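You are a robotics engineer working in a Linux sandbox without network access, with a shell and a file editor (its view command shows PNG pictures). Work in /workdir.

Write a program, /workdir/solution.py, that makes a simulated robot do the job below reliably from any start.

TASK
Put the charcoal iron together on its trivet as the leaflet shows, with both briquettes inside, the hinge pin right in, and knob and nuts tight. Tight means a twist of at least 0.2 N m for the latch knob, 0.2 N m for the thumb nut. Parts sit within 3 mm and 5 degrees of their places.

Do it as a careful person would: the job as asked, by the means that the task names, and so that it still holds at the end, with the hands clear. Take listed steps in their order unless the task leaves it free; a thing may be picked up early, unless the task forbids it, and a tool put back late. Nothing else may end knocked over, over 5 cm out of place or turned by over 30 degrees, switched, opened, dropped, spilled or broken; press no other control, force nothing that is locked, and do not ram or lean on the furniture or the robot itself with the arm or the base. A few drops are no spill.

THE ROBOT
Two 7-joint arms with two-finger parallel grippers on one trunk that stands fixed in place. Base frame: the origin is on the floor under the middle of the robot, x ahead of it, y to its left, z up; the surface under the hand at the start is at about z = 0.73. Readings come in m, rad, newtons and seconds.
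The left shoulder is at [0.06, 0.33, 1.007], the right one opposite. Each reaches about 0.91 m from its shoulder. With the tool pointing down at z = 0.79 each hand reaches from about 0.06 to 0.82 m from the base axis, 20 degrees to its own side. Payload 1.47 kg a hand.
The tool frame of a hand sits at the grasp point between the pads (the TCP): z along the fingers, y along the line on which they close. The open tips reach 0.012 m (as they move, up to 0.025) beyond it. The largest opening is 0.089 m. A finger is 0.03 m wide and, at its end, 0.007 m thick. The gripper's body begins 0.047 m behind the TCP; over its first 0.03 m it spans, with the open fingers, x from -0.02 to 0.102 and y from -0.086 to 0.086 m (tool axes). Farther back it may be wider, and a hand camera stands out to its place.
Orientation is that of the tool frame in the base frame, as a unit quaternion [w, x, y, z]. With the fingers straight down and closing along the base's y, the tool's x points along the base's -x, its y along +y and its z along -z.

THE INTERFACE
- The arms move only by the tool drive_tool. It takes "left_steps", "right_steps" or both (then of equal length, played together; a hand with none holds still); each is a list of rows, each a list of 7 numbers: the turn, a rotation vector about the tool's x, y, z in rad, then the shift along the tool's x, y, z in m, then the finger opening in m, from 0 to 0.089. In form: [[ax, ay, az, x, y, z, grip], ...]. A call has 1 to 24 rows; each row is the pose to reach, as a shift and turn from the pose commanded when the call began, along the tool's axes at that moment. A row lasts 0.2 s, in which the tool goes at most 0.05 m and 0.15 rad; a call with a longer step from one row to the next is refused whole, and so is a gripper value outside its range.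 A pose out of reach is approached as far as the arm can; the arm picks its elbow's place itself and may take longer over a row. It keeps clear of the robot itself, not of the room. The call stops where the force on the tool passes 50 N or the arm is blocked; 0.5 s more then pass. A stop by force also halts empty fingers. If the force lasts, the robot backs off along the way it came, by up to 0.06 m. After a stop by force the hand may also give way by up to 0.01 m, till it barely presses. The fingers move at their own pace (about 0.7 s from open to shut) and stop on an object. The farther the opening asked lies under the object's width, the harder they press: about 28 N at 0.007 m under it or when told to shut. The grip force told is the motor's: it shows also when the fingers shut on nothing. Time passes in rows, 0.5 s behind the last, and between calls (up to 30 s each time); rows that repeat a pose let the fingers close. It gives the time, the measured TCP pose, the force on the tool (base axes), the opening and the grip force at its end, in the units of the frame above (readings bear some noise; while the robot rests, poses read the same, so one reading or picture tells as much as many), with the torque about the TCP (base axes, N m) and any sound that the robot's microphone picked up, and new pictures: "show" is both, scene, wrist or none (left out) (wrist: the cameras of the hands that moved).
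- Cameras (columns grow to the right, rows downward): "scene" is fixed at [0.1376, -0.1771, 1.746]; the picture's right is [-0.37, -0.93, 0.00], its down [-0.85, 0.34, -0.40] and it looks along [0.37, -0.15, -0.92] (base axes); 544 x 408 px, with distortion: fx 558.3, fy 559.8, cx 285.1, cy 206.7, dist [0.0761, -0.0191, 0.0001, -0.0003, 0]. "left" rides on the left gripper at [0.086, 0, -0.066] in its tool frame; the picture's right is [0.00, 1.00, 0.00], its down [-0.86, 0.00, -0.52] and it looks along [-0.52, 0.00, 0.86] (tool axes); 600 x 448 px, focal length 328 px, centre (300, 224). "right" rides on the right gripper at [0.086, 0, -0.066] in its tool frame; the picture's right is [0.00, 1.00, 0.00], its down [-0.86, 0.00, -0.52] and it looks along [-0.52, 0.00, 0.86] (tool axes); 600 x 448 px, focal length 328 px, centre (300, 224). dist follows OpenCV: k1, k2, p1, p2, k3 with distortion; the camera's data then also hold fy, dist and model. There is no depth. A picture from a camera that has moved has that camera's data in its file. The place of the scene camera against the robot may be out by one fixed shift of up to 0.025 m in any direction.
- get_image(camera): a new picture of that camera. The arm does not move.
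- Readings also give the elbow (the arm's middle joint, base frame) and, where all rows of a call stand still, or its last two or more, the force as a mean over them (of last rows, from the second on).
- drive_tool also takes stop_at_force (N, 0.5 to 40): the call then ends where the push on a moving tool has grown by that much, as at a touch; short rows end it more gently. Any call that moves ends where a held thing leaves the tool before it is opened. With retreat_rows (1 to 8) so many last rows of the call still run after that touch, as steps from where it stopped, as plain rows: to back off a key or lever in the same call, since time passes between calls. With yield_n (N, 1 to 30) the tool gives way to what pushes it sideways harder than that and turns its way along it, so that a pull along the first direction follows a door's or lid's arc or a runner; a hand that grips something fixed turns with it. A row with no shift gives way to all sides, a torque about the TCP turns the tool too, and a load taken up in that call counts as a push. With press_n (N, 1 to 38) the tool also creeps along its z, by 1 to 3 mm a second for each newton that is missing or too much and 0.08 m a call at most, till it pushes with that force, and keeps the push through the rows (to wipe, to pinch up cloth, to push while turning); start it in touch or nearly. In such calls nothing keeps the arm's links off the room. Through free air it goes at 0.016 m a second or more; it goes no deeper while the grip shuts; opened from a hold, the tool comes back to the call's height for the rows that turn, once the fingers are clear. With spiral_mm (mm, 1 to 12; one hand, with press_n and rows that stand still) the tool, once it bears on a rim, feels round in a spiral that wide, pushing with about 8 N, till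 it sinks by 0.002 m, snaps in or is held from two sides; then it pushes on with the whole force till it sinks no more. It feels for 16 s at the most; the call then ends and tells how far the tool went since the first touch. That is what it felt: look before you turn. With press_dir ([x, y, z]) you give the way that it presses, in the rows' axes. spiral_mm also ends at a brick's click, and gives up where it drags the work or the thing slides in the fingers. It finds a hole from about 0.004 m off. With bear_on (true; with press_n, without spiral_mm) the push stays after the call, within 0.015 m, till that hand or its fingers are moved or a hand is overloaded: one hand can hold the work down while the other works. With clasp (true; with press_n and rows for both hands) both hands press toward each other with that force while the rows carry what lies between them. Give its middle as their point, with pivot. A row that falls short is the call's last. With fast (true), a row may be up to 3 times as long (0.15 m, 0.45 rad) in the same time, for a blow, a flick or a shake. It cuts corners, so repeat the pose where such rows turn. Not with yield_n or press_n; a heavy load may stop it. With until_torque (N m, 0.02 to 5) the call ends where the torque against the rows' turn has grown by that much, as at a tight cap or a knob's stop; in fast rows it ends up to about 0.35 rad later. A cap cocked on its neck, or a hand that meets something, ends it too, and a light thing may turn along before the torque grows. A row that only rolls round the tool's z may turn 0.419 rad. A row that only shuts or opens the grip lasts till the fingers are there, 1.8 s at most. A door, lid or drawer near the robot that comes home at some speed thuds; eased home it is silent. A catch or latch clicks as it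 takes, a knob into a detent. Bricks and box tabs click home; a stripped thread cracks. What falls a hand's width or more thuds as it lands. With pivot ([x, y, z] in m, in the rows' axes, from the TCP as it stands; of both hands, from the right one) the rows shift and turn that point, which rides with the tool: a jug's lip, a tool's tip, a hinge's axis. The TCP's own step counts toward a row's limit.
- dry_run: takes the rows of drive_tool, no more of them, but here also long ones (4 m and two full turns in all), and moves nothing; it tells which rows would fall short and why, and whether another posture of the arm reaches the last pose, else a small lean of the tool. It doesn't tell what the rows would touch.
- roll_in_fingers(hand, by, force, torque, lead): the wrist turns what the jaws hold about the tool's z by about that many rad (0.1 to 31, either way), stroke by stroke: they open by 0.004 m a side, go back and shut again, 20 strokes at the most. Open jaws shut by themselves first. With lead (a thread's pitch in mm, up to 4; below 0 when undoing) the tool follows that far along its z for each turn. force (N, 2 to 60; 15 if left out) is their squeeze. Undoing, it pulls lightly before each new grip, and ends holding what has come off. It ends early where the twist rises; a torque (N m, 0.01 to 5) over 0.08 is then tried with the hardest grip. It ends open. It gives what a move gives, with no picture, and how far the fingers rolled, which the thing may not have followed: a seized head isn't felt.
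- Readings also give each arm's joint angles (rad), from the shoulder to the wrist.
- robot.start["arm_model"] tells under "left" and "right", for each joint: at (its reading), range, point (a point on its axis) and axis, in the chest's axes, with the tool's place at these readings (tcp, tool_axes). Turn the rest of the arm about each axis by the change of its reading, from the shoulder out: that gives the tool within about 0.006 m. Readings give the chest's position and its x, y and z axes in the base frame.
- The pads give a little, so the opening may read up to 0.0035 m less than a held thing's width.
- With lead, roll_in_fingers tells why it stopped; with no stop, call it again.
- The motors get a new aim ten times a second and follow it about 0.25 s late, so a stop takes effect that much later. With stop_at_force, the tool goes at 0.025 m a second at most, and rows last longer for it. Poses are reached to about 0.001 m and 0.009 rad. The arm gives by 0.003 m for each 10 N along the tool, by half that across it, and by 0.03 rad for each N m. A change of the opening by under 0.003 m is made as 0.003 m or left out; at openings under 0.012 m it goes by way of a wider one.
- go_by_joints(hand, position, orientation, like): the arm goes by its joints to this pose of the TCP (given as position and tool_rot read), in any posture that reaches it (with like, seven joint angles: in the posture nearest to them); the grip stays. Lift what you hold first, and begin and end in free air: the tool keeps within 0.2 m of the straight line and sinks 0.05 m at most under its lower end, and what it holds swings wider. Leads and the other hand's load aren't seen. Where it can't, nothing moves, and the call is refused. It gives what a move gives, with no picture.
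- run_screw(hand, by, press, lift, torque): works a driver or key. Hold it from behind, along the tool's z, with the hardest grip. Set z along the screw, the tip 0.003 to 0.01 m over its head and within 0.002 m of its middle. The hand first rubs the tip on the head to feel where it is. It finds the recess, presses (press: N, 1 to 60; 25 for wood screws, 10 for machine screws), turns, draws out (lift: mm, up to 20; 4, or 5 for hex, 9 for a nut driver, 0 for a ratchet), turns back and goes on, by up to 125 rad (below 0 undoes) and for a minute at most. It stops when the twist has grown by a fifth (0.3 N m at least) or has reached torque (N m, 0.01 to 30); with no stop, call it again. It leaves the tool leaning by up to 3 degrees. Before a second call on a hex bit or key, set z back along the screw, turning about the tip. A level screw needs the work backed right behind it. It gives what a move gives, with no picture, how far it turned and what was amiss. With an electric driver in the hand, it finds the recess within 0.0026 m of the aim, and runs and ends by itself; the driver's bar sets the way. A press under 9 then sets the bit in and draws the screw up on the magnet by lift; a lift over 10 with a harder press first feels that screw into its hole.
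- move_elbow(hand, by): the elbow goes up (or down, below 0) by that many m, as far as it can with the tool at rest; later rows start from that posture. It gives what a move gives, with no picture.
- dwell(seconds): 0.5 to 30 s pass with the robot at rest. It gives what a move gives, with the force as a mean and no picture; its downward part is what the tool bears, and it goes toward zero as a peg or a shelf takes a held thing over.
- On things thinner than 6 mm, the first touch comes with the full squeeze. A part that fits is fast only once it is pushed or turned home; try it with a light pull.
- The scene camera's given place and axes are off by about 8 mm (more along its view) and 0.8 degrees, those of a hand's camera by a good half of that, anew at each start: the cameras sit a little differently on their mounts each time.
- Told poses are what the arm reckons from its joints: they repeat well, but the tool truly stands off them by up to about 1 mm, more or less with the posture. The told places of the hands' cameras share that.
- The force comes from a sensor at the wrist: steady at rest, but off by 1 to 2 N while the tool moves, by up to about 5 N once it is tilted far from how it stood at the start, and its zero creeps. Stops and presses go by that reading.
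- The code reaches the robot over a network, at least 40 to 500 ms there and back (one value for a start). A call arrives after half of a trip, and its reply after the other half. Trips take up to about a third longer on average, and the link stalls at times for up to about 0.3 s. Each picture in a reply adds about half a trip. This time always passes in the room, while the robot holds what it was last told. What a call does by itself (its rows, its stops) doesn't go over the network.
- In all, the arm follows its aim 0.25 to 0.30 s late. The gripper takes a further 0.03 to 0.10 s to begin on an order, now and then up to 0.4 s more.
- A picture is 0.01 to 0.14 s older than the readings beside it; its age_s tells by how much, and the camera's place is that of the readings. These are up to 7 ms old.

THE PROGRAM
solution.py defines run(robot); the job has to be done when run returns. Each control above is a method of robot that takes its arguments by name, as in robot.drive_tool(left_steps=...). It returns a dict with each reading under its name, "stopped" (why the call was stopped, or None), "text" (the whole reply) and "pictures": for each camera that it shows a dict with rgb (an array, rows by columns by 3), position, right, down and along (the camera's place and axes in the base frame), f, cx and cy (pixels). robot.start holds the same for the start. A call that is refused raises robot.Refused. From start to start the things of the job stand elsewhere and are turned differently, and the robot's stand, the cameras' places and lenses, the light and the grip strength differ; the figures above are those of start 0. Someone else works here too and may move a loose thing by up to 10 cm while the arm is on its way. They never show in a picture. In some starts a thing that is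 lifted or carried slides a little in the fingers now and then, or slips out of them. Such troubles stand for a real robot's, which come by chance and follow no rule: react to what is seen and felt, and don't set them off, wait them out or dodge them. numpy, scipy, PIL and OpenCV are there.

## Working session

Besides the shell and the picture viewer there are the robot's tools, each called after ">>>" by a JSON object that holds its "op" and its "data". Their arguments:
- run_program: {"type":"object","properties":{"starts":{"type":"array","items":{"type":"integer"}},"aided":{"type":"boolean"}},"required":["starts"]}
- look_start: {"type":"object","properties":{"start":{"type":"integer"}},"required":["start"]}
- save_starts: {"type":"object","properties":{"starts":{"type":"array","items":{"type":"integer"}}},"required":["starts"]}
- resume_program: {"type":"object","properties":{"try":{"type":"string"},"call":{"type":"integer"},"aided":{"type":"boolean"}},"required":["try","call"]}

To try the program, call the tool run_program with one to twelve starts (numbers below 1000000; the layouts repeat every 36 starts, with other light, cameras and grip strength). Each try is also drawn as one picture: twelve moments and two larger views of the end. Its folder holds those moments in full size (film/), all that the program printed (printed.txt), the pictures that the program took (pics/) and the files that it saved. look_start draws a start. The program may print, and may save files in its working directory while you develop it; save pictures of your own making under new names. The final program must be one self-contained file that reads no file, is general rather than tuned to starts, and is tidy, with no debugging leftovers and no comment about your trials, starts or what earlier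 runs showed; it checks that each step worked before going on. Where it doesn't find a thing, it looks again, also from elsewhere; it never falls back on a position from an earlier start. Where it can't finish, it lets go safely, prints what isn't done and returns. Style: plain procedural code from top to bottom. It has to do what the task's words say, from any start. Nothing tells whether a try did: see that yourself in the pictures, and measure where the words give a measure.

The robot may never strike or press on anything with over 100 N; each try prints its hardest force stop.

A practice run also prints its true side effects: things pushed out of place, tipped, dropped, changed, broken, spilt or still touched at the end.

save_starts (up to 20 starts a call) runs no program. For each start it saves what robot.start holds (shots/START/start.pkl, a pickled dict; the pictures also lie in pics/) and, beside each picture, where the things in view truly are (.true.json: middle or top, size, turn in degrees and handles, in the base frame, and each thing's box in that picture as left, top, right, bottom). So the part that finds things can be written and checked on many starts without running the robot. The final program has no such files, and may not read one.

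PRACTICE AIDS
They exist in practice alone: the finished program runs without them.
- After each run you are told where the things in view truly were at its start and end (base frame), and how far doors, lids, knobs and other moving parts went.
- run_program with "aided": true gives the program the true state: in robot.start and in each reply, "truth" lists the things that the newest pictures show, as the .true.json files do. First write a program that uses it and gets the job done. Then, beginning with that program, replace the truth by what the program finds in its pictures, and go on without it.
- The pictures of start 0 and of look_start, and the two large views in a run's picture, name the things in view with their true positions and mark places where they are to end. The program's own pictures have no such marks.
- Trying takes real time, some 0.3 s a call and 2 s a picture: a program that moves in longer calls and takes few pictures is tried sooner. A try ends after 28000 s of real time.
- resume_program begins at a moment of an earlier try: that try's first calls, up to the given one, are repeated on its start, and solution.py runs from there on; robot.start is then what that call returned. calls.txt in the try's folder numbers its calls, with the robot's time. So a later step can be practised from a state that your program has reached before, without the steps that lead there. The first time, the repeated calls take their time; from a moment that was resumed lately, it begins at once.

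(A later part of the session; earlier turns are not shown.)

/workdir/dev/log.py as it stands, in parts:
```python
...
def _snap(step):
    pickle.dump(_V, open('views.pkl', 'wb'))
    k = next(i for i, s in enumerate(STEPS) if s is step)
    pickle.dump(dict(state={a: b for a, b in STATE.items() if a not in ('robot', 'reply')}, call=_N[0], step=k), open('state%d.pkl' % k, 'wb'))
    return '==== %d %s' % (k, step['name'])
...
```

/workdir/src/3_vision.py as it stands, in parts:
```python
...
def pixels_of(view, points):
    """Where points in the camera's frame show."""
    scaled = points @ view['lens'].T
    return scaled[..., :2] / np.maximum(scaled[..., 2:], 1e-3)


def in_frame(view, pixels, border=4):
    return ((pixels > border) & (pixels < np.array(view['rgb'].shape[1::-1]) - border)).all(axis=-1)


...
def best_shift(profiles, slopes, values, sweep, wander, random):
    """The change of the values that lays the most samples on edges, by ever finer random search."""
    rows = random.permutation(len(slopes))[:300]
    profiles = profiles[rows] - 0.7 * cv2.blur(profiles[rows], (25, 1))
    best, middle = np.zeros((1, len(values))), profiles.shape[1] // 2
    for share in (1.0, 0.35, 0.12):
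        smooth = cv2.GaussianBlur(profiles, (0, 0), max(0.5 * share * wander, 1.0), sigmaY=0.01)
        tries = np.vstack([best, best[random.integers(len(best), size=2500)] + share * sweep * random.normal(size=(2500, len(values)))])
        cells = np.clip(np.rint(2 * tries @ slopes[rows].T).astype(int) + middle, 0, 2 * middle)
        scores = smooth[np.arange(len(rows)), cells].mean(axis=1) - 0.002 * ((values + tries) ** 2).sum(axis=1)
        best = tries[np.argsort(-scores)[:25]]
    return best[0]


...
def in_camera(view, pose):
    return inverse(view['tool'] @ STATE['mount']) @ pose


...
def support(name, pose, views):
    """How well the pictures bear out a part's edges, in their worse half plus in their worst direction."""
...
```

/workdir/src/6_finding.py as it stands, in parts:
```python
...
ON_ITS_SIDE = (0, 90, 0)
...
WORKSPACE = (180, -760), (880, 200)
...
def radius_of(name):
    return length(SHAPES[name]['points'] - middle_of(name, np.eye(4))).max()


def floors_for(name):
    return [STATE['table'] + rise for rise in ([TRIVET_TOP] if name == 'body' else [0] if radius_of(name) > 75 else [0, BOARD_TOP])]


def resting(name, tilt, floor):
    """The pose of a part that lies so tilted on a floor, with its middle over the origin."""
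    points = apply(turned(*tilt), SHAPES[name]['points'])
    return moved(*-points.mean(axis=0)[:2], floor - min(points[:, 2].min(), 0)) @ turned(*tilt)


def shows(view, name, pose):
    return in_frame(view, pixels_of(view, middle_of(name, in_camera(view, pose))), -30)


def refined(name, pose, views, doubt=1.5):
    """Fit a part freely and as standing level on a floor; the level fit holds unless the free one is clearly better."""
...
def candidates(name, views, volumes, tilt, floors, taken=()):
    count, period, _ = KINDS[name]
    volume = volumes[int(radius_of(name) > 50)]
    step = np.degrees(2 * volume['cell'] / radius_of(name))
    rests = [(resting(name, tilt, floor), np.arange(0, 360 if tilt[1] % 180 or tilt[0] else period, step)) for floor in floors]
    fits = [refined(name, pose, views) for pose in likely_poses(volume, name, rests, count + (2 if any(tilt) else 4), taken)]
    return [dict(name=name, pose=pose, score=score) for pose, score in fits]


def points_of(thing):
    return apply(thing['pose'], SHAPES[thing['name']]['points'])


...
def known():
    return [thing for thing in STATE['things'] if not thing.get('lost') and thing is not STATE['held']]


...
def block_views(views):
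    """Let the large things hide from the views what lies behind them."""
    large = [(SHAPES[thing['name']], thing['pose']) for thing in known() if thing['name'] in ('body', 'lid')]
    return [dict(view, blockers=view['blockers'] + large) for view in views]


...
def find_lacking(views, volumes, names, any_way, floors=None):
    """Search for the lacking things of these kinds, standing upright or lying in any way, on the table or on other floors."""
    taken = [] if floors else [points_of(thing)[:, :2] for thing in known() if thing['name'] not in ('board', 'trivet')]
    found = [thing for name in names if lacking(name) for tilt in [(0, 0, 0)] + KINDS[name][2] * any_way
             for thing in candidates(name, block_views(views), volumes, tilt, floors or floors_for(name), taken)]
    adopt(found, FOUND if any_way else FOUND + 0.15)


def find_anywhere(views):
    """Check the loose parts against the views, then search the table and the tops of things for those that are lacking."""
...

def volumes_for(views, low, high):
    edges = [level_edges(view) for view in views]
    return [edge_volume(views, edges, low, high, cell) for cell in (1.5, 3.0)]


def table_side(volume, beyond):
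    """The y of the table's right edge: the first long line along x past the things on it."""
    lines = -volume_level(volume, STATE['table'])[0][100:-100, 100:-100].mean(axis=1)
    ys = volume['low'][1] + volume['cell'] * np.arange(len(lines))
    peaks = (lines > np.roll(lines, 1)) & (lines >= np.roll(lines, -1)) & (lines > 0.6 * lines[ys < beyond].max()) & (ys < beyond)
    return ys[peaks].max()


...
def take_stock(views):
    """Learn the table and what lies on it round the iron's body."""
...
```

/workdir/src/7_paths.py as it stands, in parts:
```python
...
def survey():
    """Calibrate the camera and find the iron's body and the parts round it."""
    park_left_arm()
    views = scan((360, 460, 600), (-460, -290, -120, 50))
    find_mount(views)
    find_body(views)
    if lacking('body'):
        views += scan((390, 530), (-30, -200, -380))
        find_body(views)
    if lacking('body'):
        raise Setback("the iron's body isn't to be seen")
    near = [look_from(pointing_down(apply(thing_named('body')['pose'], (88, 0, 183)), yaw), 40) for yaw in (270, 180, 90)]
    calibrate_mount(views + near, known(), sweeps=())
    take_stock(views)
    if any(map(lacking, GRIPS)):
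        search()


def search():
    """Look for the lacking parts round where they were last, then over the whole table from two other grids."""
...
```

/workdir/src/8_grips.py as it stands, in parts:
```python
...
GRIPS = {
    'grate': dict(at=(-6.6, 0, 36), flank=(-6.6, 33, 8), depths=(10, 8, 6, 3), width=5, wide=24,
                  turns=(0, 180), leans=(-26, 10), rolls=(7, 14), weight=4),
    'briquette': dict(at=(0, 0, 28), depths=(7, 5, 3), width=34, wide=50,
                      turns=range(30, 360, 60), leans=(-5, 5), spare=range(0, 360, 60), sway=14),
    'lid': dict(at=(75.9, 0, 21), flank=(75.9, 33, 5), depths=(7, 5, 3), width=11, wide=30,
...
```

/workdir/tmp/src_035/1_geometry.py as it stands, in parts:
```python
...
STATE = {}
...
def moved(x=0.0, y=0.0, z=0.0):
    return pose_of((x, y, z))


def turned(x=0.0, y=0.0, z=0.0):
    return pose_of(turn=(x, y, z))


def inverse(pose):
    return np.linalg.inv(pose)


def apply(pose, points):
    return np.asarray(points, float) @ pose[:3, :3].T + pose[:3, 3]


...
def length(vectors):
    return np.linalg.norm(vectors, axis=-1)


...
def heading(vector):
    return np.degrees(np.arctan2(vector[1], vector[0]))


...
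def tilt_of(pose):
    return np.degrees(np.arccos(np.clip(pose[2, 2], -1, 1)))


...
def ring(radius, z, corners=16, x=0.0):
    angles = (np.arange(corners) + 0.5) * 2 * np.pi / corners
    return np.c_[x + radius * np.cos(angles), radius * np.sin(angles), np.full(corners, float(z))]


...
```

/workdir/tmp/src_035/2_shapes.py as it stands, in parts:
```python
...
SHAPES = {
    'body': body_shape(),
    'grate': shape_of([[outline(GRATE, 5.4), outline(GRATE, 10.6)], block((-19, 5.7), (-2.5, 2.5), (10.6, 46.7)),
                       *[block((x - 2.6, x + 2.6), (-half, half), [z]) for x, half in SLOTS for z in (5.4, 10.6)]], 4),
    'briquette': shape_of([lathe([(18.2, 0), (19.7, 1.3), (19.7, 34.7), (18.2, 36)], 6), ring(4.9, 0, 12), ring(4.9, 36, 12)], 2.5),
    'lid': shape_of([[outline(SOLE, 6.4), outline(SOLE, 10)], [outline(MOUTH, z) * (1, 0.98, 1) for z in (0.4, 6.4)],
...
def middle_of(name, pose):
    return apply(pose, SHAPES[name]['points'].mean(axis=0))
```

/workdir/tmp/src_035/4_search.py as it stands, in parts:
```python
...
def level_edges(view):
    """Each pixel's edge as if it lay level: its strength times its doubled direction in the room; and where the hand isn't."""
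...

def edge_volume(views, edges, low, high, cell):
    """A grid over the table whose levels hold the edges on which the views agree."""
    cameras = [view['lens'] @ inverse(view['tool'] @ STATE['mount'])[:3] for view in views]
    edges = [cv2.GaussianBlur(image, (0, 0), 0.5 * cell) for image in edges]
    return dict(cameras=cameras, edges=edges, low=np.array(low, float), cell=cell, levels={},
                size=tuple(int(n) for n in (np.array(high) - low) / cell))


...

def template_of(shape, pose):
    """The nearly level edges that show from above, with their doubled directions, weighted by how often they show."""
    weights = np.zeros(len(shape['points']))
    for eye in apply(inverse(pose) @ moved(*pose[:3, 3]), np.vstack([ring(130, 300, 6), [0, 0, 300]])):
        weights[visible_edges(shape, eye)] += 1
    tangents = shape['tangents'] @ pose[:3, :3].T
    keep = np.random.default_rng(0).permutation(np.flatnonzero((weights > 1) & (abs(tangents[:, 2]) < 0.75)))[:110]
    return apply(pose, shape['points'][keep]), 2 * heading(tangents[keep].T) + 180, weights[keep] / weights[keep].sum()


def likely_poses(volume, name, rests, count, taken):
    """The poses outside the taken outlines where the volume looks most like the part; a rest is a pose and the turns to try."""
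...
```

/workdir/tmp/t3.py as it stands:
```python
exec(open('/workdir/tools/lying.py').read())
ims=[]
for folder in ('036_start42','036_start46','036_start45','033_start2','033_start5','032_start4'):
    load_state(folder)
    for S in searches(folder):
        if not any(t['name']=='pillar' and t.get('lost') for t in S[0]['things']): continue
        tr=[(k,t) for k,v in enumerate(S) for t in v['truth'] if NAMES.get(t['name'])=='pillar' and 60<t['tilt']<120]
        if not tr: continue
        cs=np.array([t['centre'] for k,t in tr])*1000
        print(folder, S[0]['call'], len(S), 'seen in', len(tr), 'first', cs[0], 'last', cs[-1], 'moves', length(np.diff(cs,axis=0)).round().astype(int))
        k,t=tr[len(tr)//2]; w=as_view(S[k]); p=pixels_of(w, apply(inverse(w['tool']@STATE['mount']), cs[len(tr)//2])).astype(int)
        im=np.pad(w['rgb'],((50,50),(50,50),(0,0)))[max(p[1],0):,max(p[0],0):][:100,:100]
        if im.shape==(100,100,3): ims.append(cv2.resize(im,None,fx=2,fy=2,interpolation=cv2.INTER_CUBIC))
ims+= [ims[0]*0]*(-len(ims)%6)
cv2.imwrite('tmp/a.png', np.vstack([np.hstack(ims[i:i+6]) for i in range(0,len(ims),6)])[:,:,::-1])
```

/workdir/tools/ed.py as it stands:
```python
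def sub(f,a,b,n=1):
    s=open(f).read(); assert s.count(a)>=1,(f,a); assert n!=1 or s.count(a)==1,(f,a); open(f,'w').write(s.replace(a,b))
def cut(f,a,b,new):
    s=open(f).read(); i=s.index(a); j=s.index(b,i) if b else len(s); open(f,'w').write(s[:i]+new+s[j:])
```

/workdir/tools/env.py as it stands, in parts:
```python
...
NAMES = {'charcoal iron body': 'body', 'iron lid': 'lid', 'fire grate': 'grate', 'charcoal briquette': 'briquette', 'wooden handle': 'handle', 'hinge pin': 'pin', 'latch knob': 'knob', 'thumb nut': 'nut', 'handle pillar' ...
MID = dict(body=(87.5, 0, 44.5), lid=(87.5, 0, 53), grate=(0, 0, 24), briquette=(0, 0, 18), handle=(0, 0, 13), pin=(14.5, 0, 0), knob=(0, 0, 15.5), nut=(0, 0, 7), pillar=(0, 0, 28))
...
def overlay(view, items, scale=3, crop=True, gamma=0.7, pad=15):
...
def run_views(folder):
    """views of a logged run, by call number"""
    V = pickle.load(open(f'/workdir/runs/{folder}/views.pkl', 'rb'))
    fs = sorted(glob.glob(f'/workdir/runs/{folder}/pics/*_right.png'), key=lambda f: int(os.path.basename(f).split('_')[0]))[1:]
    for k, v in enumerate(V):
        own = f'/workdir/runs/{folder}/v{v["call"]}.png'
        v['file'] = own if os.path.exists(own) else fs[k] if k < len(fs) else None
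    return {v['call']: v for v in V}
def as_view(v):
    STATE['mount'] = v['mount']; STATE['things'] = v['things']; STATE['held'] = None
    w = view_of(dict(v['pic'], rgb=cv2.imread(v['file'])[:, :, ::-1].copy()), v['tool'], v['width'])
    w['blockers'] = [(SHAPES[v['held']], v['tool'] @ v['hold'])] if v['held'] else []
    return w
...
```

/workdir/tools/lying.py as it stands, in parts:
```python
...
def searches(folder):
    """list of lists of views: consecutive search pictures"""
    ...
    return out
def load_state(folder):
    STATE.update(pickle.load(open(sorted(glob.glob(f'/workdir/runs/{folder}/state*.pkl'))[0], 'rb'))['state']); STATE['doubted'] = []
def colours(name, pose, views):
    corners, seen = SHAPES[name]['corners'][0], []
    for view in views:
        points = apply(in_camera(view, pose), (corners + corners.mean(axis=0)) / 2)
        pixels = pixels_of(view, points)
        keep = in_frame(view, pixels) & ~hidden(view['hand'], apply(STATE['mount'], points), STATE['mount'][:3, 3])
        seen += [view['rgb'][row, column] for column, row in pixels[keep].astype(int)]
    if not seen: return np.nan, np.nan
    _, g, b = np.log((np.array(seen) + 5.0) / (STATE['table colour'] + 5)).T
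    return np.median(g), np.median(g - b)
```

View /workdir/tmp/a.png

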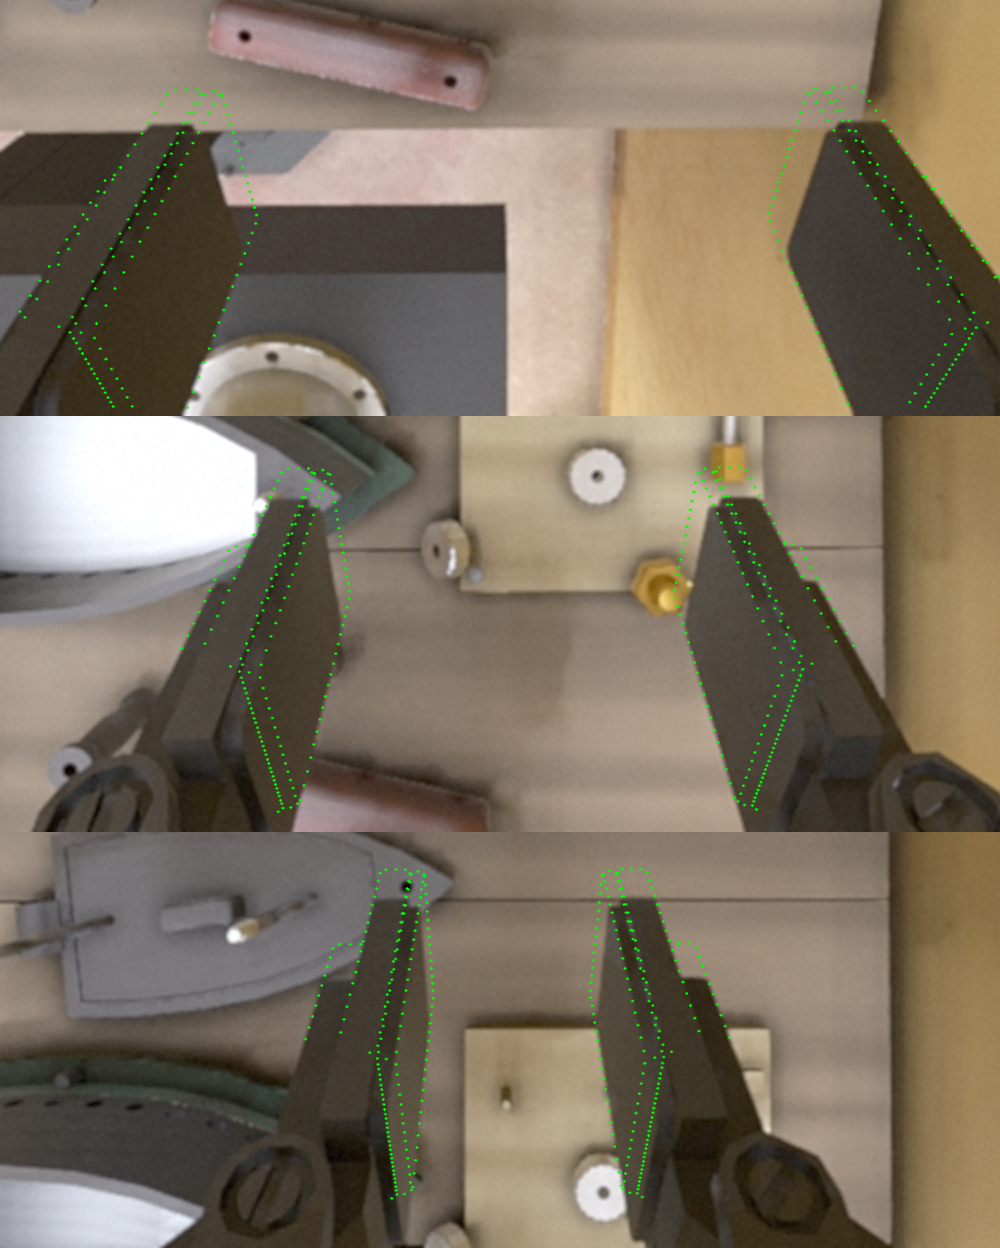

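```bash
cd /workdir && python3 - <<'E'
import sys; sys.path.insert(0,'tools')
from ed import *
cut('tools/lying.py', "def load_state", "def colours", '''def load_state(folder):
    import re
    V = run_views(folder); vs = [as_view(v) for v in list(V.values())[:12]]
    m = re.search(r'table (\\S+) side (\\S+) clar (\\S+)', open(f'/workdir/runs/{folder}/trace.txt').read())
    STATE.update(table=float(m[1]), side=float(m[2]), clarity=float(m[3]), doubted=[], shoulder=np.array([60., -330, 1007]))
    STATE['table colour'] = np.median(np.vstack([view['rgb'][:280:4, ::4].reshape(-1, 3) for view in vs]), axis=0)
''')
E
python3 tmp/t3.py
```

```text
036_start42 172 60 seen in 60 first [ 348. -278.  738.] last [ 348. -278.  738.] moves [0 0 0 0 0 0 0 0 0 0 0 0 0 0 0 0 0 0 0 0 0 0 0 0 0 0 0 0 0 0 0 0 0 0 0 0 0 0 0 0 0 0 0 0 0 0 0 0 0 0 0 0 0 0 0 0 0 0 0]
036_start42 316 6 seen in 6 first [ 347. -279.  738.] last [ 347. -279.  738.] moves [0 0 0 0 0]
036_start46 310 6 seen in 6 first [ 304. -479.  738.] last [ 304. -479.  738.] moves [0 0 0 0 0]
036_start46 327 30 seen in 30 first [ 304. -479.  738.] last [ 304. -479.  738.] moves [0 0 0 0 0 0 0 0 0 0 0 0 0 0 0 0 0 0 0 0 0 0 0 0 0 0 0 0 0]
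036_start45 303 30 seen in 30 first [ 111. -372.    8.] last [ 111. -372.    8.] moves [0 0 0 0 0 0 0 0 0 0 0 0 0 0 0 0 0 0 0 0 0 0 0 0 0 0 0 0 0]
036_start45 395 6 seen in 6 first [ 111. -372.    8.] last [ 111. -372.    8.] moves [0 0 0 0 0]
036_start45 407 24 seen in 24 first [ 111. -372.    8.] last [ 111. -372.    8.] moves [0 0 0 0 0 0 0 0 0 0 0 0 0 0 0 0 0 0 0 0 0 0 0]
036_start45 501 6 seen in 6 first [ 111. -372.    8.] last [ 111. -372.    8.] moves [0 0 0 0 0]
036_start45 648 12 seen in 12 first [ 111. -372.    8.] last [ 111. -372.    8.] moves [0 0 0 0 0 0 0 0 0 0 0]
033_start5 604 6 seen in 6 first [ 533. -150.  748.] last [ 533. -150.  748.] moves [0 0 0 0 0]
033_start5 709 6 seen in 6 first [ 477. -206.  738.] last [ 477. -206.  738.] moves [0 0 0 0 0]
033_start5 722 12 seen in 12 first [ 477. -206.  738.] last [ 477. -206.  738.] moves [0 0 0 0 0 0 0 0 0 0 0]
032_start4 484 6 seen in 6 first [ 431. -375.  738.] last [ 431. -375.  738.] moves [0 0 0 0 0]
```

View /workdir/tmp/a.png

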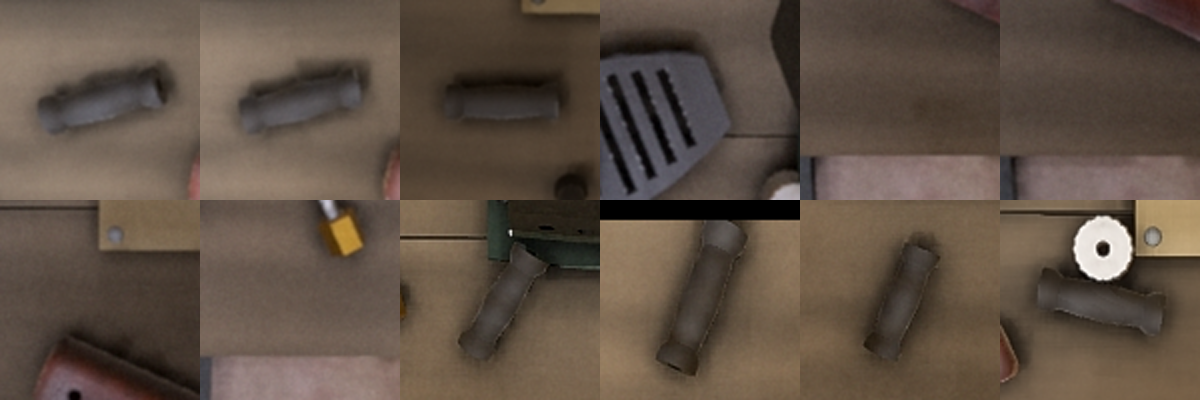

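```bash
cd /workdir && cat > tmp/t3.py <<'E'
exec(open('/workdir/tools/lying.py').read())
ims=[]; cases=[]
for folder in ('036_start42','036_start46','033_start2','033_start5','032_start4'):
    load_state(folder)
    for S in searches(folder):
        if not any(t['name']=='pillar' and t.get('lost') for t in S[0]['things']): continue
        tr=[t for t in S[-1]['truth'] if NAMES.get(t['name'])=='pillar' and 80<t['tilt']<100]
        if not tr: continue
        c=np.array(tr[0]['centre'])*1000
        for a,b in ((0,6),(0,18),(12,30)):
            if len(S)<b: continue
            W=[as_view(v) for v in S[a:b]]; Wb=block_views(W)
            rest=resting('pillar',ON_ITS_SIDE,STATE['table'])
            h=max(range(0,180,6), key=lambda h: support('pillar', moved(*c[:2])@turned(z=h)@rest, Wb))
            pose,score=refined('pillar', moved(*c[:2])@turned(z=h)@rest, Wb)
            vis=[w for w in Wb if shows(w,'pillar',pose)]
            vols=volumes_for(W,*WORKSPACE); taken=[points_of(t)[:, :2] for t in known() if t['name'] not in ('board','trivet')]
            step=np.degrees(2*1.5/radius_of('pillar'))
            L=likely_poses(vols[0],'pillar',[(resting('pillar',ON_ITS_SIDE,f),np.arange(0,360,step)) for f in floors_for('pillar')],12,taken)
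            ds=[length(middle_of('pillar',p)[:2]-c[:2]) for p in L]
            print(folder,S[0]['call'],a,b,'n',len(vis),'score %.2f sup %.2f'%(score,support('pillar',pose,vis)),'clar',STATE['clarity'],'col %.2f %.2f'%colours('pillar',pose,vis),'err',middle_of('pillar',pose)-c,'t%.0f'%tilt_of(pose),'rank',int(np.argmin(ds)),'%.0f'%min(ds), flush=True)
            if a==0 and b==6:
                w=min(vis,key=lambda w:length(pixels_of(w,middle_of('pillar',in_camera(w,pose)))-(300,200)))
                ims.append(cv2.resize(overlay(w,[(SHAPES['pillar'],in_camera(w,pose))],scale=5,pad=8),(390,390)))
ims+= [ims[0]*0]*(-len(ims)%4)
cv2.imwrite('tmp/a.png', np.vstack([np.hstack(ims[i:i+4]) for i in range(0,len(ims),4)])[:,:,::-1])
E
python3 tmp/t3.py
```

```text
036_start42 172 0 6 n 6 score 0.51 sup 0.50 clar 0.78 col -0.61 -0.13 err [-0.51 -0.43 -1.39] t88 rank 3 3
036_start42 172 0 18 n 14 score 0.52 sup 0.52 clar 0.78 col -0.68 -0.13 err [-0.33 -0.44 -1.34] t89 rank 6 0
036_start42 172 12 30 n 16 score 0.52 sup 0.52 clar 0.78 col -0.68 -0.13 err [-0.24 -0.8  -1.83] t90 rank 5 228
036_start42 316 0 6 n 6 score 0.50 sup 0.51 clar 0.78 col -0.56 -0.15 err [-0.27  0.24 -0.91] t88 rank 3 1
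036_start46 310 0 6 n 6 score 0.43 sup 0.43 clar 0.98 col -0.52 -0.12 err [-0.03 -0.92  0.88] t90 rank 2 3
036_start46 327 0 6 n 4 score 0.55 sup 0.55 clar 0.98 col -0.67 -0.05 err [ 0.51 -0.44 -0.91] t89 rank 9 150
036_start46 327 0 18 n 13 score 0.54 sup 0.52 clar 0.98 col -0.56 -0.11 err [ 0.34 -0.26 -0.76] t89 rank 4 7
036_start46 327 12 30 n 12 score 0.61 sup 0.62 clar 0.98 col -0.67 -0.05 err [ 0.26 -0.36 -0.59] t91 rank 5 7
033_start5 709 0 6 n 6 score 0.61 sup 0.61 clar 1.0 col -0.30 -0.19 err [ 0.19  0.47 -1.07] t90 rank 0 1
033_start5 722 0 6 n 4 score 0.77 sup 0.76 clar 1.0 col -0.81 -0.11 err [ 0.06  0.13 -0.44] t90 rank 0 0
032_start4 484 0 6 n 6 score 0.74 sup 0.73 clar 1.0 col -0.48 -0.12 err [-0.23  0.04 -0.35] t89 rank 0 5
```

View /workdir/tmp/a.png

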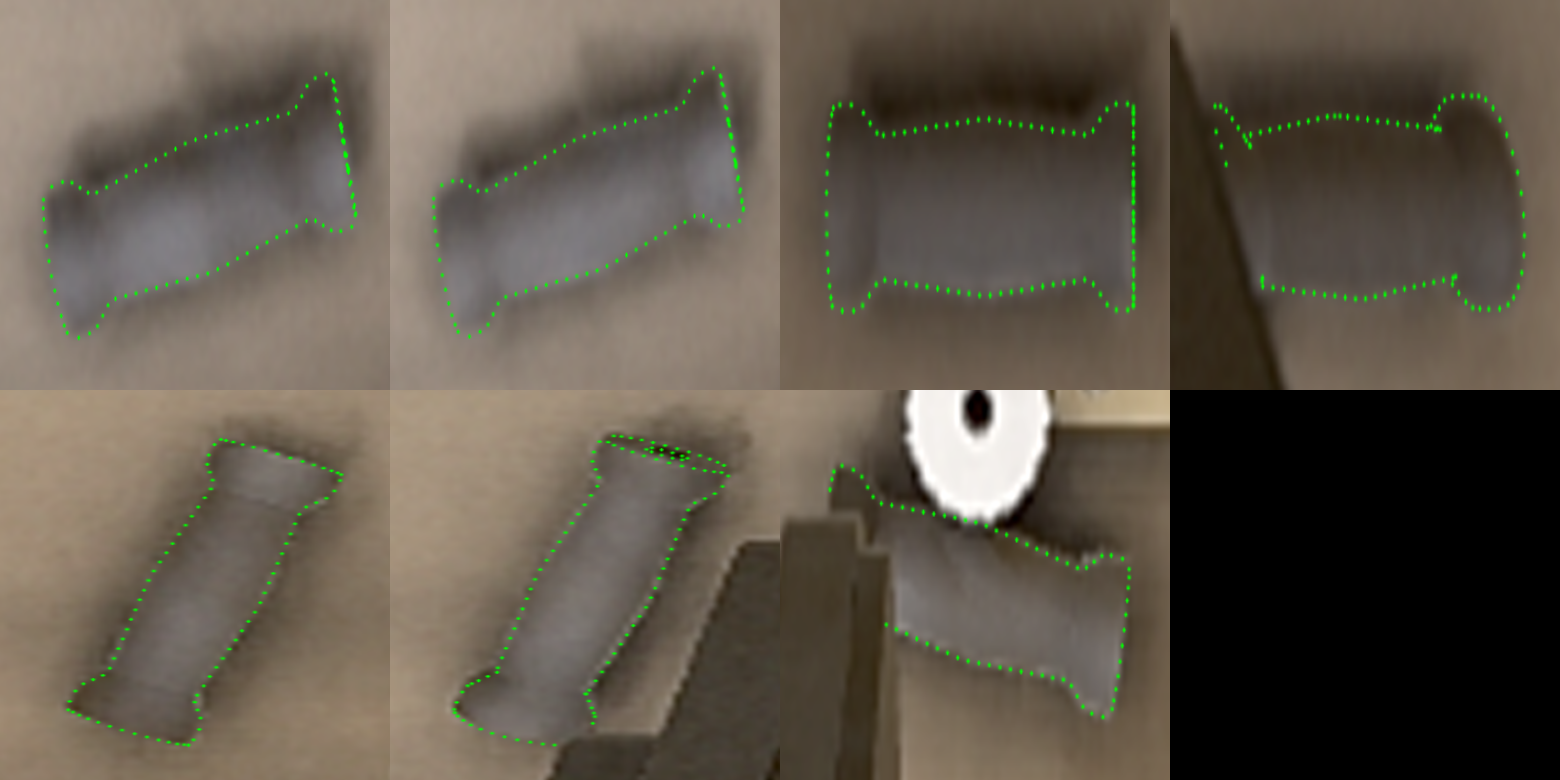

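```bash
cd /workdir && cat > tmp/t3.py <<'E'
exec(open('/workdir/tools/lying.py').read())
for folder,call,a,b in (('036_start42',172,0,6),('036_start42',172,12,30),('036_start46',327,0,18)):
    load_state(folder)
    S=[S for S in searches(folder) if S[0]['call']==call][0]
    c=np.array([t for t in S[-1]['truth'] if NAMES.get(t['name'])=='pillar' and 80<t['tilt']<100][0]['centre'])*1000
    W=[as_view(v) for v in S[a:b]]; Wb=block_views(W)
    vols=volumes_for(W,*WORKSPACE); taken=[points_of(t)[:, :2] for t in known() if t['name'] not in ('board','trivet')]
    step=np.degrees(2*1.5/radius_of('pillar'))
    L=likely_poses(vols[0],'pillar',[(resting('pillar',ON_ITS_SIDE,f),np.arange(0,360,step)) for f in floors_for('pillar')],10,taken)
    print(folder,c,STATE['side'])
    for p in L:
        t0=time.process_time(); q,s=refined('pillar',p,Wb)
        print('  ',middle_of('pillar',p).round(),'h%.0f'%heading(p[:3,2]),'col %.2f'%colours('pillar',p,Wb)[0],'-> %.2f'%s,'d%.0f'%length(middle_of('pillar',q)-c),'%.1fs'%(time.process_time()-t0))
E
python3 tmp/t3.py
```

```text
036_start42 [ 348. -278.  738.] -654.0
   [ 501. -580.  737.] h-180 col 0.35 -> 0.18 d338 0.1s
   [ 501. -446.  737.] h-180 col 0.37 -> 0.12 d228 0.2s
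   [ 500. -559.  745.] h12 col -0.12 -> 0.11 d322 0.1s
   [ 345. -278.  737.] h-81 col -0.52 -> 0.19 d5 0.2s
   [ 483. -562.  745.] h6 col -0.38 -> 0.09 d316 0.1s
   [ 410. -228.  745.] h87 col -0.39 -> 0.16 d79 0.1s
   [ 357. -283.  737.] h99 col -0.64 -> 0.04 d10 0.2s
   [ 483. -580.  737.] h-11 col -0.37 -> 0.15 d331 0.1s
   [ 522. -466.  737.] h-92 col -0.00 -> 0.12 d259 0.2s
   [ 428. -580.  737.] h-180 col 0.01 -> 0.13 d314 0.1s
036_start42 [ 348. -278.  738.] -654.0
   [348. 114. 745.] h-86 col 0.17 -> 0.09 d396 0.2s
   [312. 144. 737.] h-11 col -0.66 -> 0.15 d428 0.2s
   [345. 126. 737.] h-86 col 0.08 -> 0.07 d403 0.2s
   [ 501. -582.  737.] h-180 col 0.28 -> 0.11 d340 0.1s
   [582.  30. 737.] h-180 col 0.27 -> 0.06 d388 0.2s
   [ 501. -446.  737.] h-180 col 0.28 -> 0.10 d229 0.2s
   [333. 113. 745.] h-86 col -1.00 -> 0.07 d392 0.2s
   [602.  53. 737.] h-92 col 0.35 -> 0.13 d417 0.2s
   [ 705. -239.  737.] h93 col 0.31 -> 0.06 d361 0.2s
   [ 699. -102.  745.] h87 col 0.03 -> 0.08 d394 0.2s
036_start46 [ 304. -479.  738.] -703.0
   [ 452. -631.  738.] h-180 col 0.43 -> 0.17 d213 0.1s
   [531. -19. 738.] h-180 col 0.33 -> 0.09 d514 0.2s
   [297.  68. 746.] h-86 col 0.12 -> 0.08 d546 0.2s
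   [ 452. -614.  738.] h-180 col 0.41 -> 0.09 d200 0.1s
   [ 310. -478.  738.] h-86 col -0.89 -> 0.08 d8 0.2s
   [ 656. -146.  746.] h93 col -0.60 -> 0.29 d485 0.2s
   [ 674. -260.  746.] h-81 col -0.62 -> 0.17 d428 0.2s
   [262.  94. 738.] h-5 col -1.02 -> 0.16 d572 0.1s
   [ 452. -496.  738.] h-180 col 0.30 -> 0.12 d149 0.2s
   [ 474. -608.  738.] h93 col 0.37 -> 0.12 d213 0.1s
```

```bash
cd /workdir && cat > tools/refind.py <<'E'
exec(open('/workdir/tools/lying.py').read())
"""replay logged searches: python3 tools/refind.py half(0/1) [names]"""
import copy
folders = sorted(os.path.basename(f) for f in glob.glob('/workdir/runs/03[1-9]_start*') + glob.glob('/workdir/runs/0[4-9]?_start*') if os.path.exists(f + '/views.pkl') and not f.endswith(('035_start42', '034_start2')))
only = sys.argv[2].split(',') if len(sys.argv) > 2 else None
tally = {}
for folder in folders[int(sys.argv[1])::2]:
    SS = searches(folder)
    if not SS or not run_views(folder)[SS[0][0]['call']]['truth']: continue
    load_state(folder); seen = set()
    STATE['first views'] = [as_view(v) for v in list(run_views(folder).values())[:12]]
    for S in SS:
        lost = [t['name'] for t in S[0]['things'] if t.get('lost')]
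        if not lost or len(S) < 6 or (only and not set(lost) & set(only)): continue
        for a, b in ((0, 6), (0, 18), (12, 30)):
            if len(S) < b: continue
            W = [as_view(v) for v in S[a:b]]; STATE['things'] = copy.deepcopy(S[a]['things'])
            was = [t for t in STATE['things'] if t.get('lost')]; todo = []
            for t in was:
                tr = [u for u in S[b - 1]['truth'] if NAMES.get(u['name']) == t['name'] and u['centre'][2] > 0.7 and all(length(apply(o['pose'], MID[o['name']]) - 1000 * np.array(u['centre'])) > 8 for o in known() if o['name'] == t['name'])]
                if tr: todo.append((t, tr[0]))
            key = (a, b, tuple((t['name'], tuple(np.round(u['centre'], 2))) for t, u in todo))
            if not todo or key in seen: continue
            seen.add(key); t0 = time.process_time(); find_anywhere(W)
            for t, u in todo:
                c = 1000 * np.array(u['centre']); n = sum(in_frame(w, pixels_of(w, apply(inverse(w['tool'] @ STATE['mount']), c))) for w in W)
                d = length(apply(t['pose'], MID[t['name']]) - c)
                r = 'MISS' if t['lost'] else 'ok' if d < 4.5 else 'WRONG'
                tally[r] = tally.get(r, 0) + 1
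                if r != 'ok' or t['score'] < 0.6 * STATE['clarity'] or os.environ.get('ALL'):
                    print(folder, S[0]['call'], a, b, t['name'], 'tilt', u['tilt'], 'in', n, r, '' if t['lost'] else 's%.2f d%.0f t%.0f' % (t['score'] / STATE['clarity'], d, tilt_of(t['pose'])), '%.0fs' % (time.process_time() - t0), flush=True)
print(tally)
E
cat > tools/rf.sh <<'E'
export OMP_NUM_THREADS=1 OPENBLAS_NUM_THREADS=1; (python3 tools/refind.py 0 $1 > tmp/o1 2>&1 & python3 tools/refind.py 1 $1 > tmp/o2 2>&1; wait); cat tmp/o1 tmp/o2
E
python3 - <<'E'
import sys; sys.path.insert(0,'tools')
from ed import *
cut('src/4_search.py', "def edge_volume(", "def template_of", '''def edge_volumes(views, low, high, earlier=()):
    """A fine and a coarse grid over the table whose levels hold the edges on which the views agree, less those of earlier views."""
    cameras = [view['lens'] @ inverse(view['tool'] @ STATE['mount'])[:3] for view in views]
    edges, pasts = [level_edges(view) for view in views], edge_volumes(earlier, low, high) if earlier else (None, None)
    return [dict(cameras=cameras, edges=[cv2.GaussianBlur(image, (0, 0), 0.5 * cell) for image in edges], past=past, levels={},
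                 low=np.array(low, float), cell=cell, size=tuple(int(n) for n in (np.array(high) - low) / cell))
            for cell, past in zip((1.5, 3.0), pasts)]


def volume_level(volume, z):
    if z not in volume['levels']:
        plane = np.array([[volume['cell'], 0, volume['low'][0]], [0, volume['cell'], volume['low'][1]], [0, 0, z], [0, 0, 1]])
        total = sum(cv2.warpPerspective(edges, camera @ plane, volume['size'], flags=cv2.INTER_LINEAR | cv2.WARP_INVERSE_MAP)
                    for camera, edges in zip(volume['cameras'], volume['edges']))
        level = np.array([np.pad(total[..., k] / (total[..., 2] + 0.5), 100) for k in (0, 1)])
        if volume['past']:
            level *= 1 - np.clip((level * volume_level(volume['past'], z)).sum(axis=0) / ((level ** 2).sum(axis=0) + 1e-3), 0, 1)
        volume['levels'][z] = level
    return volume['levels'][z]


''')
cut('src/6_finding.py', "def volumes_for(", "def table_side", "")
sub('src/6_finding.py', "volumes_for(", "edge_volumes(", 9)
sub('src/6_finding.py', """    find_lacking(views, edge_volumes(views, *WORKSPACE), GRIPS, True)
""", """    for earlier, any_way in (((), False), (STATE['first views'], True), ((), True)):
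        if any(map(lacking, GRIPS)):
            find_lacking(views, edge_volumes(views, *WORKSPACE, earlier), GRIPS, any_way)
""")
sub('src/6_finding.py', """    fits = [refined(name, pose, views) for pose in likely_poses(volume, name, rests, count + (2 if any(tilt) else 4), taken)]
""", """    fits = [refined(name, pose, views, doubt) for pose in likely_poses(volume, name, rests, count + (2 if any(tilt) else 4), taken)
            for doubt in ((1.5, 4) if volume['past'] else (1.5,))]
""")
sub('src/7_paths.py', "    take_stock(views)\n", "    take_stock(views)\n    STATE['first views'] = views\n")
E
sed -i "s/if a not in ('robot', 'reply')/if a not in ('robot', 'reply', 'first views')/" dev/log.py
time timeout 570 sh tools/rf.sh pillar
```

```text
032_start1 411 0 6 pillar tilt 0 in 6 ok s0.58 d1 t0 23s
033_start10 432 0 6 pillar tilt 90 in 6 MISS  21s
033_start10 432 0 18 pillar tilt 90 in 10 ok s0.47 d1 t89 15s
033_start10 432 12 30 pillar tilt 90 in 13 ok s0.48 d1 t89 16s
033_start5 604 0 6 knob tilt 121 in 6 ok s0.47 d2 t123 21s
033_start5 709 0 6 pillar tilt 90 in 6 MISS  21s
{'ok': 12, 'MISS': 2}
033_start9 215 0 6 pillar tilt 90 in 6 MISS  22s
033_start9 230 0 6 pillar tilt 90 in 4 ok s0.55 d0 t90 12s
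036_start42 172 0 6 pillar tilt 90 in 6 MISS  20s
036_start42 172 0 18 pillar tilt 90 in 14 MISS  30s
036_start42 400 0 6 pillar tilt 0 in 2 WRONG s0.69 d131 t69 16s
036_start46 310 0 6 pillar tilt 90 in 6 WRONG s0.63 d383 t57 16s
036_start46 327 0 18 pillar tilt 90 in 7 ok s0.55 d1 t91 14s
{'ok': 15, 'MISS': 3, 'WRONG': 2}
real	4m20.337s
user	7m20.880s
sys	0m10.445s
```

```bash
cd /workdir && cat > tmp/t3.py <<'E'
exec(open('/workdir/tools/lying.py').read())
import copy
for folder,call,a,b in (('036_start42',172,0,6),('033_start5',709,0,6),('033_start9',215,0,6),('033_start10',432,0,6),('036_start46',310,0,6)):
    load_state(folder); F = [as_view(v) for v in list(run_views(folder).values())[:12]]
    S=[S for S in searches(folder) if S[0]['call']==call][0]
    c=np.array([t for t in S[-1]['truth'] if NAMES.get(t['name'])=='pillar' and 80<t['tilt']<100][0]['centre'])*1000
    W=[as_view(v) for v in S[a:b]]; Wb=block_views(W)
    vols=edge_volumes(W,*WORKSPACE,F); taken=[points_of(t)[:, :2] for t in known() if t['name'] not in ('board','trivet')]
    step=np.degrees(2*1.5/radius_of('pillar'))
    L=likely_poses(vols[0],'pillar',[(resting('pillar',ON_ITS_SIDE,f),np.arange(0,360,step)) for f in floors_for('pillar')],4,taken)
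    rest=resting('pillar',ON_ITS_SIDE,STATE['table'])
    h=max(range(0,180,6), key=lambda h: support('pillar', moved(*c[:2])@turned(z=h)@rest, Wb))
    q,s=refined('pillar', moved(*c[:2])@turned(z=h)@rest, Wb)
    print(folder,c,h,'true %.2f'%s, 'sup %.2f'%support('pillar',q,Wb),'col %.2f %.2f'%colours('pillar',q,Wb),'t%.0f'%tilt_of(q), 'low %.1f'%(apply(q,SHAPES['pillar']['points'])[:,2].min()-STATE['table']))
    for p in L:
        o=''
        for d in (1.5,4):
            q,s=refined('pillar',p,Wb,d); o+=' -> %.2f d%.0f t%.0f low %.1f'%(s,length(middle_of('pillar',q)-c),tilt_of(q),apply(q,SHAPES['pillar']['points'])[:,2].min()-STATE['table'])
        print('  ',middle_of('pillar',p).round(),'h%.0f'%(heading(p[:3,2])%180),o)
E
python3 tmp/t3.py
```

```text
036_start42 [ 348. -278.  738.] 102 true 0.51 sup 0.50 col -0.61 -0.13 t88 low -1.1
   [ 357. -283.  737.] h99  -> 0.04 d10 t85 low -3.7 -> 0.05 d8 t78 low -6.2
   [ 345. -280.  745.] h105  -> 0.24 d5 t95 low 1.3 -> 0.25 d5 t94 low 1.3
   [ 354. -271.  737.] h105  -> 0.04 d9 t86 low -5.8 -> 0.11 d6 t91 low -3.2
   [ 346. -150.  737.] h47  -> 0.01 d128 t90 low -0.9 -> 0.01 d127 t93 low -2.5
033_start5 [ 477. -206.  738.] 156 true 0.61 sup 0.61 col -0.30 -0.19 t90 low -1.7
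   [ 477. -205.  739.] h158  -> 0.37 d3 t90 low -0.5 -> 0.39 d4 t90 low -0.1
   [548. -80. 739.] h29  -> 0.15 d145 t79 low -2.3 -> 0.15 d145 t78 low -2.0
   [550. -92. 747.] h6  -> 0.14 d138 t84 low -1.6 -> 0.14 d141 t83 low 6.2
   [537. -86. 739.] h35  -> 0.06 d134 t91 low 0.5 -> 0.13 d145 t80 low -4.2
033_start9 [ 403. -246.  738.] 72 true 0.57 sup 0.57 col -0.60 -0.16 t89 low -1.4
   [ 399. -245.  738.] h76  -> 0.32 d5 t93 low 0.5 -> 0.32 d5 t93 low 0.5
   [ 398. -178.  738.] h24  -> 0.06 d69 t95 low -4.9 -> 0.06 d69 t94 low -4.5
   [ 411. -247.  738.] h76  -> 0.06 d7 t86 low -4.6 -> 0.10 d6 t92 low -3.9
   [ 382. -190.  738.] h17  -> 0.14 d58 t92 low -1.4 -> 0.14 d58 t92 low -1.3
033_start10 [316. -95. 738.] 168 true 0.43 sup 0.43 col -0.82 -0.10 t89 low -1.5
   [315. -97. 738.] h163  -> 0.15 d3 t87 low -3.7 -> 0.32 d3 t87 low -2.5
   [321. -86. 738.] h146  -> 0.06 d13 t79 low -3.6 -> 0.07 d14 t77 low -4.4
   [ 314. -109.  738.] h169  -> 0.07 d15 t85 low -3.1 -> 0.33 d3 t87 low -1.3
   [304. -91. 738.] h163  -> 0.02 d14 t85 low -2.3 -> 0.30 d4 t104 low -2.7
036_start46 [ 304. -479.  738.] 90 true 0.43 sup 0.43 col -0.52 -0.12 t90 low 0.9
   [ 310. -480.  738.] h94  -> 0.10 d6 t90 low -3.0 -> 0.18 d14 t89 low 4.2
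   [ 298. -481.  738.] h93  -> 0.24 d6 t90 low 3.3 -> 0.23 d6 t90 low 3.6
   [ 368. -182.  738.] h111  -> 0.22 d303 t87 low 2.0 -> 0.21 d303 t88 low 2.8
   [ 298. -192.  738.] h82  -> 0.03 d291 t85 low -0.1 -> 0.03 d295 t84 low -4.5
```

```bash
cd /workdir && for f in 033_start5 033_start9 036_start42 032_start4; do grep -A3 "plan_grip -> pillar" runs/$f/trace.txt | grep "sight.*truetilt 90" | cut -c1-120 | head -4; done
cat > tmp/t3.py <<'E'
exec(open('/workdir/tools/lying.py').read())
import copy
for folder,call,a,b in (('036_start42',172,0,6),('033_start5',709,0,6),('033_start9',215,0,6),('033_start10',432,0,6),('036_start46',310,0,6)):
    load_state(folder); F = [as_view(v) for v in list(run_views(folder).values())[:12]]
    S=[S for S in searches(folder) if S[0]['call']==call][0]
    c=np.array([t for t in S[-1]['truth'] if NAMES.get(t['name'])=='pillar' and 80<t['tilt']<100][0]['centre'])*1000
    W=[as_view(v) for v in S[a:b]]; Wb=block_views(W)
    vols=edge_volumes(W,*WORKSPACE,F); taken=[points_of(t)[:, :2] for t in known() if t['name'] not in ('board','trivet')]
    step=np.degrees(2*1.5/radius_of('pillar'))
    L=likely_poses(vols[0],'pillar',[(resting('pillar',ON_ITS_SIDE,f),np.arange(0,360,step)) for f in floors_for('pillar')],2,taken)
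    print(folder)
    for p in L:
      for doubt in (1.5,0.7):
        o=''
        for off in [np.zeros(3),*ring(3.5,0,6)]:
            q,s=refined('pillar',moved(*off)@p,Wb,doubt); o+=' %.2f/%.0f'%(s,length(middle_of('pillar',q)-c))
        print('  ',doubt,o)
E
python3 tmp/t3.py
```

```text
 359   792 sight -> [ 412.5 -215.3  735.4] y73.9 t90.9 s0.90 err [ 1.8  3.8 -3. ] dy-0.1 truetilt 90
 361   795 sight -> [ 411.7 -216.8  736.3] y73.7 t90.4 s0.85 err [ 0.8  2.4 -1.9] dy-0.3 truetilt 90
 363   798 sight -> [ 411.6 -217.1  736.5] y73.7 t90.2 s0.85 err [ 0.7  2.  -1.6] dy-0.3 truetilt 90
 329   631 sight -> [ 355.1 -308.   736.5] y-74.0 t92.9 s0.39 err [ 0.4 -2.1 -3. ] dy0.0 truetilt 90
 333   639 sight -> [ 355.  -307.8  736.3] y-74.8 t91.0 s0.56 err [ 0.6 -1.8 -2.2] dy0.2 truetilt 90
 335   642 sight -> [ 354.8 -307.4  736.8] y-74.8 t90.7 s0.47 err [ 0.5 -1.4 -1.6] dy0.2 truetilt 90
 342   654 sight -> [ 354.4 -308.2  736. ] y-74.2 t92.2 s0.38 err [-0.2 -2.2 -3.1] dy-0.2 truetilt 90
 498   902 sight -> [ 436.4 -346.9  740.8] y79.5 t90.3 s0.62 err [0.3 0.5 2.6] dy-0.5 truetilt 90
 500   904 sight -> [ 436.4 -347.4  738.5] y78.2 t90.8 s0.74 err [-0.3  0.2  0.2] dy0.2 truetilt 90
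036_start42
   1.5  0.04/10 0.09/12 0.09/9 0.05/9 0.05/9 0.06/10 0.06/9
   0.7  0.05/9 0.10/13 0.08/11 0.05/7 0.12/8 0.05/11 0.14/12
   1.5  0.24/5 0.51/1 0.22/7 0.25/5 0.24/5 0.23/5 0.25/5
   0.7  0.23/5 0.51/1 0.21/6 0.24/5 0.25/5 0.12/9 0.24/7
033_start5
   1.5  0.37/3 0.37/3 0.37/3 0.37/3 0.37/3 0.32/2 0.38/3
   0.7  0.60/1 0.39/4 0.36/3 0.36/3 0.36/2 0.36/2 0.61/1
   1.5  0.15/145 0.13/146 0.15/146 0.14/145 0.13/145 0.13/145 0.13/145
   0.7  0.16/145 0.15/146 0.14/146 0.11/148 0.09/141 0.13/145 0.13/145
033_start9
   1.5  0.32/5 0.26/4 0.32/5 0.32/5 0.33/5 0.32/5 0.57/1
   0.7  0.32/5 0.20/3 0.30/5 0.32/5 0.32/5 0.32/5 0.57/1
   1.5  0.06/69 0.05/69 0.05/70 0.06/69 0.06/69 0.06/69 0.05/69
   0.7  0.06/69 0.03/70 0.05/70 0.06/69 0.06/69 0.03/65 0.03/67
033_start10
   1.5  0.15/3 0.43/1 0.43/1 0.13/5 0.12/5 0.16/3 0.43/1
   0.7  0.15/4 0.42/1 0.43/1 0.19/3 0.13/5 0.23/5 0.32/3
   1.5  0.06/13 0.12/12 0.13/13 0.06/13 0.08/6 0.14/7 0.13/14
   0.7  0.13/10 0.12/14 0.12/13 0.07/9 0.07/6 0.14/8 0.10/9
036_start46
   1.5  0.10/6 0.06/10 0.10/6 0.22/6 0.22/6 0.21/6 0.14/11
   0.7  0.21/6 0.05/10 0.09/6 0.11/6 0.08/6 0.14/9 0.05/9
   1.5  0.24/6 0.27/4 0.24/6 0.23/6 0.24/6 0.23/6 0.24/3
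   0.7  0.24/6 0.27/3 0.24/6 0.23/6 0.24/6 0.13/8 0.25/3
```

```bash
cd /workdir && cp src/3_vision.py tmp/3_vision_old.py && python3 - <<'E'
import sys; sys.path.insert(0,'tools')
from ed import *
sub('src/3_vision.py', """    profiles = profiles[rows] - 0.7 * cv2.blur(profiles[rows], (25, 1))
""", """    profiles = 5 * profiles[rows] * (profiles[rows] >= cv2.dilate(profiles[rows], np.ones((1, 3))))
    profiles -= 0.7 * cv2.blur(profiles, (25, 1))
""")
E
sed -i 's/for doubt in (1.5,0.7)/for doubt in (1.5,4)/' tmp/t3.py; python3 tmp/t3.py
```

```text
036_start42
   1.5  0.12/9 0.07/11 0.07/10 0.22/6 0.11/8 0.14/12 0.06/13
   4  0.50/2 0.07/11 0.50/2 0.50/2 0.51/2 0.08/11 0.10/6
   1.5  0.51/1 0.51/1 0.23/5 0.23/5 0.23/5 0.23/5 0.51/1
   4  0.51/1 0.51/1 0.51/1 0.22/5 0.24/5 0.52/1 0.51/1
033_start5
   1.5  0.61/1 0.61/1 0.39/4 0.61/1 0.61/1 0.61/1 0.61/1
   4  0.61/1 0.61/1 0.62/1 0.61/1 0.62/1 0.61/1 0.61/1
   1.5  0.13/146 0.14/146 0.17/149 0.20/149 0.10/140 0.13/145 0.13/146
   4  0.15/146 0.10/149 0.10/147 0.12/148 0.12/142 0.13/140 0.13/140
033_start9
   1.5  0.57/1 0.57/1 0.57/1 0.32/5 0.32/5 0.57/1 0.57/1
   4  0.57/1 0.57/1 0.57/1 0.57/1 0.32/5 0.57/1 0.57/1
   1.5  0.05/69 0.05/69 0.08/72 0.06/69 0.05/69 0.05/68 0.04/69
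   4  0.05/69 0.07/73 0.06/78 0.07/73 0.05/69 0.04/69 0.05/69
033_start10
   1.5  0.43/1 0.43/1 0.42/1 0.43/1 0.15/4 0.15/3 0.42/1
   4  0.43/1 0.43/1 0.43/1 0.43/1 0.42/1 0.43/1 0.43/1
   1.5  0.07/10 0.13/14 0.06/10 0.07/9 0.06/7 0.13/8 0.05/10
   4  0.13/13 0.03/16 0.13/14 0.12/14 0.13/5 0.14/7 0.06/13
036_start46
   1.5  0.21/6 0.12/10 0.10/6 0.43/1 0.42/1 0.16/9 0.18/15
   4  0.41/1 0.45/1 0.41/1 0.44/1 0.41/1 0.41/1 0.44/1
   1.5  0.25/4 0.43/1 0.26/4 0.26/5 0.27/4 0.27/5 0.44/1
   4  0.41/1 0.42/1 0.42/1 0.41/1 0.44/1 0.42/1 0.42/1
```

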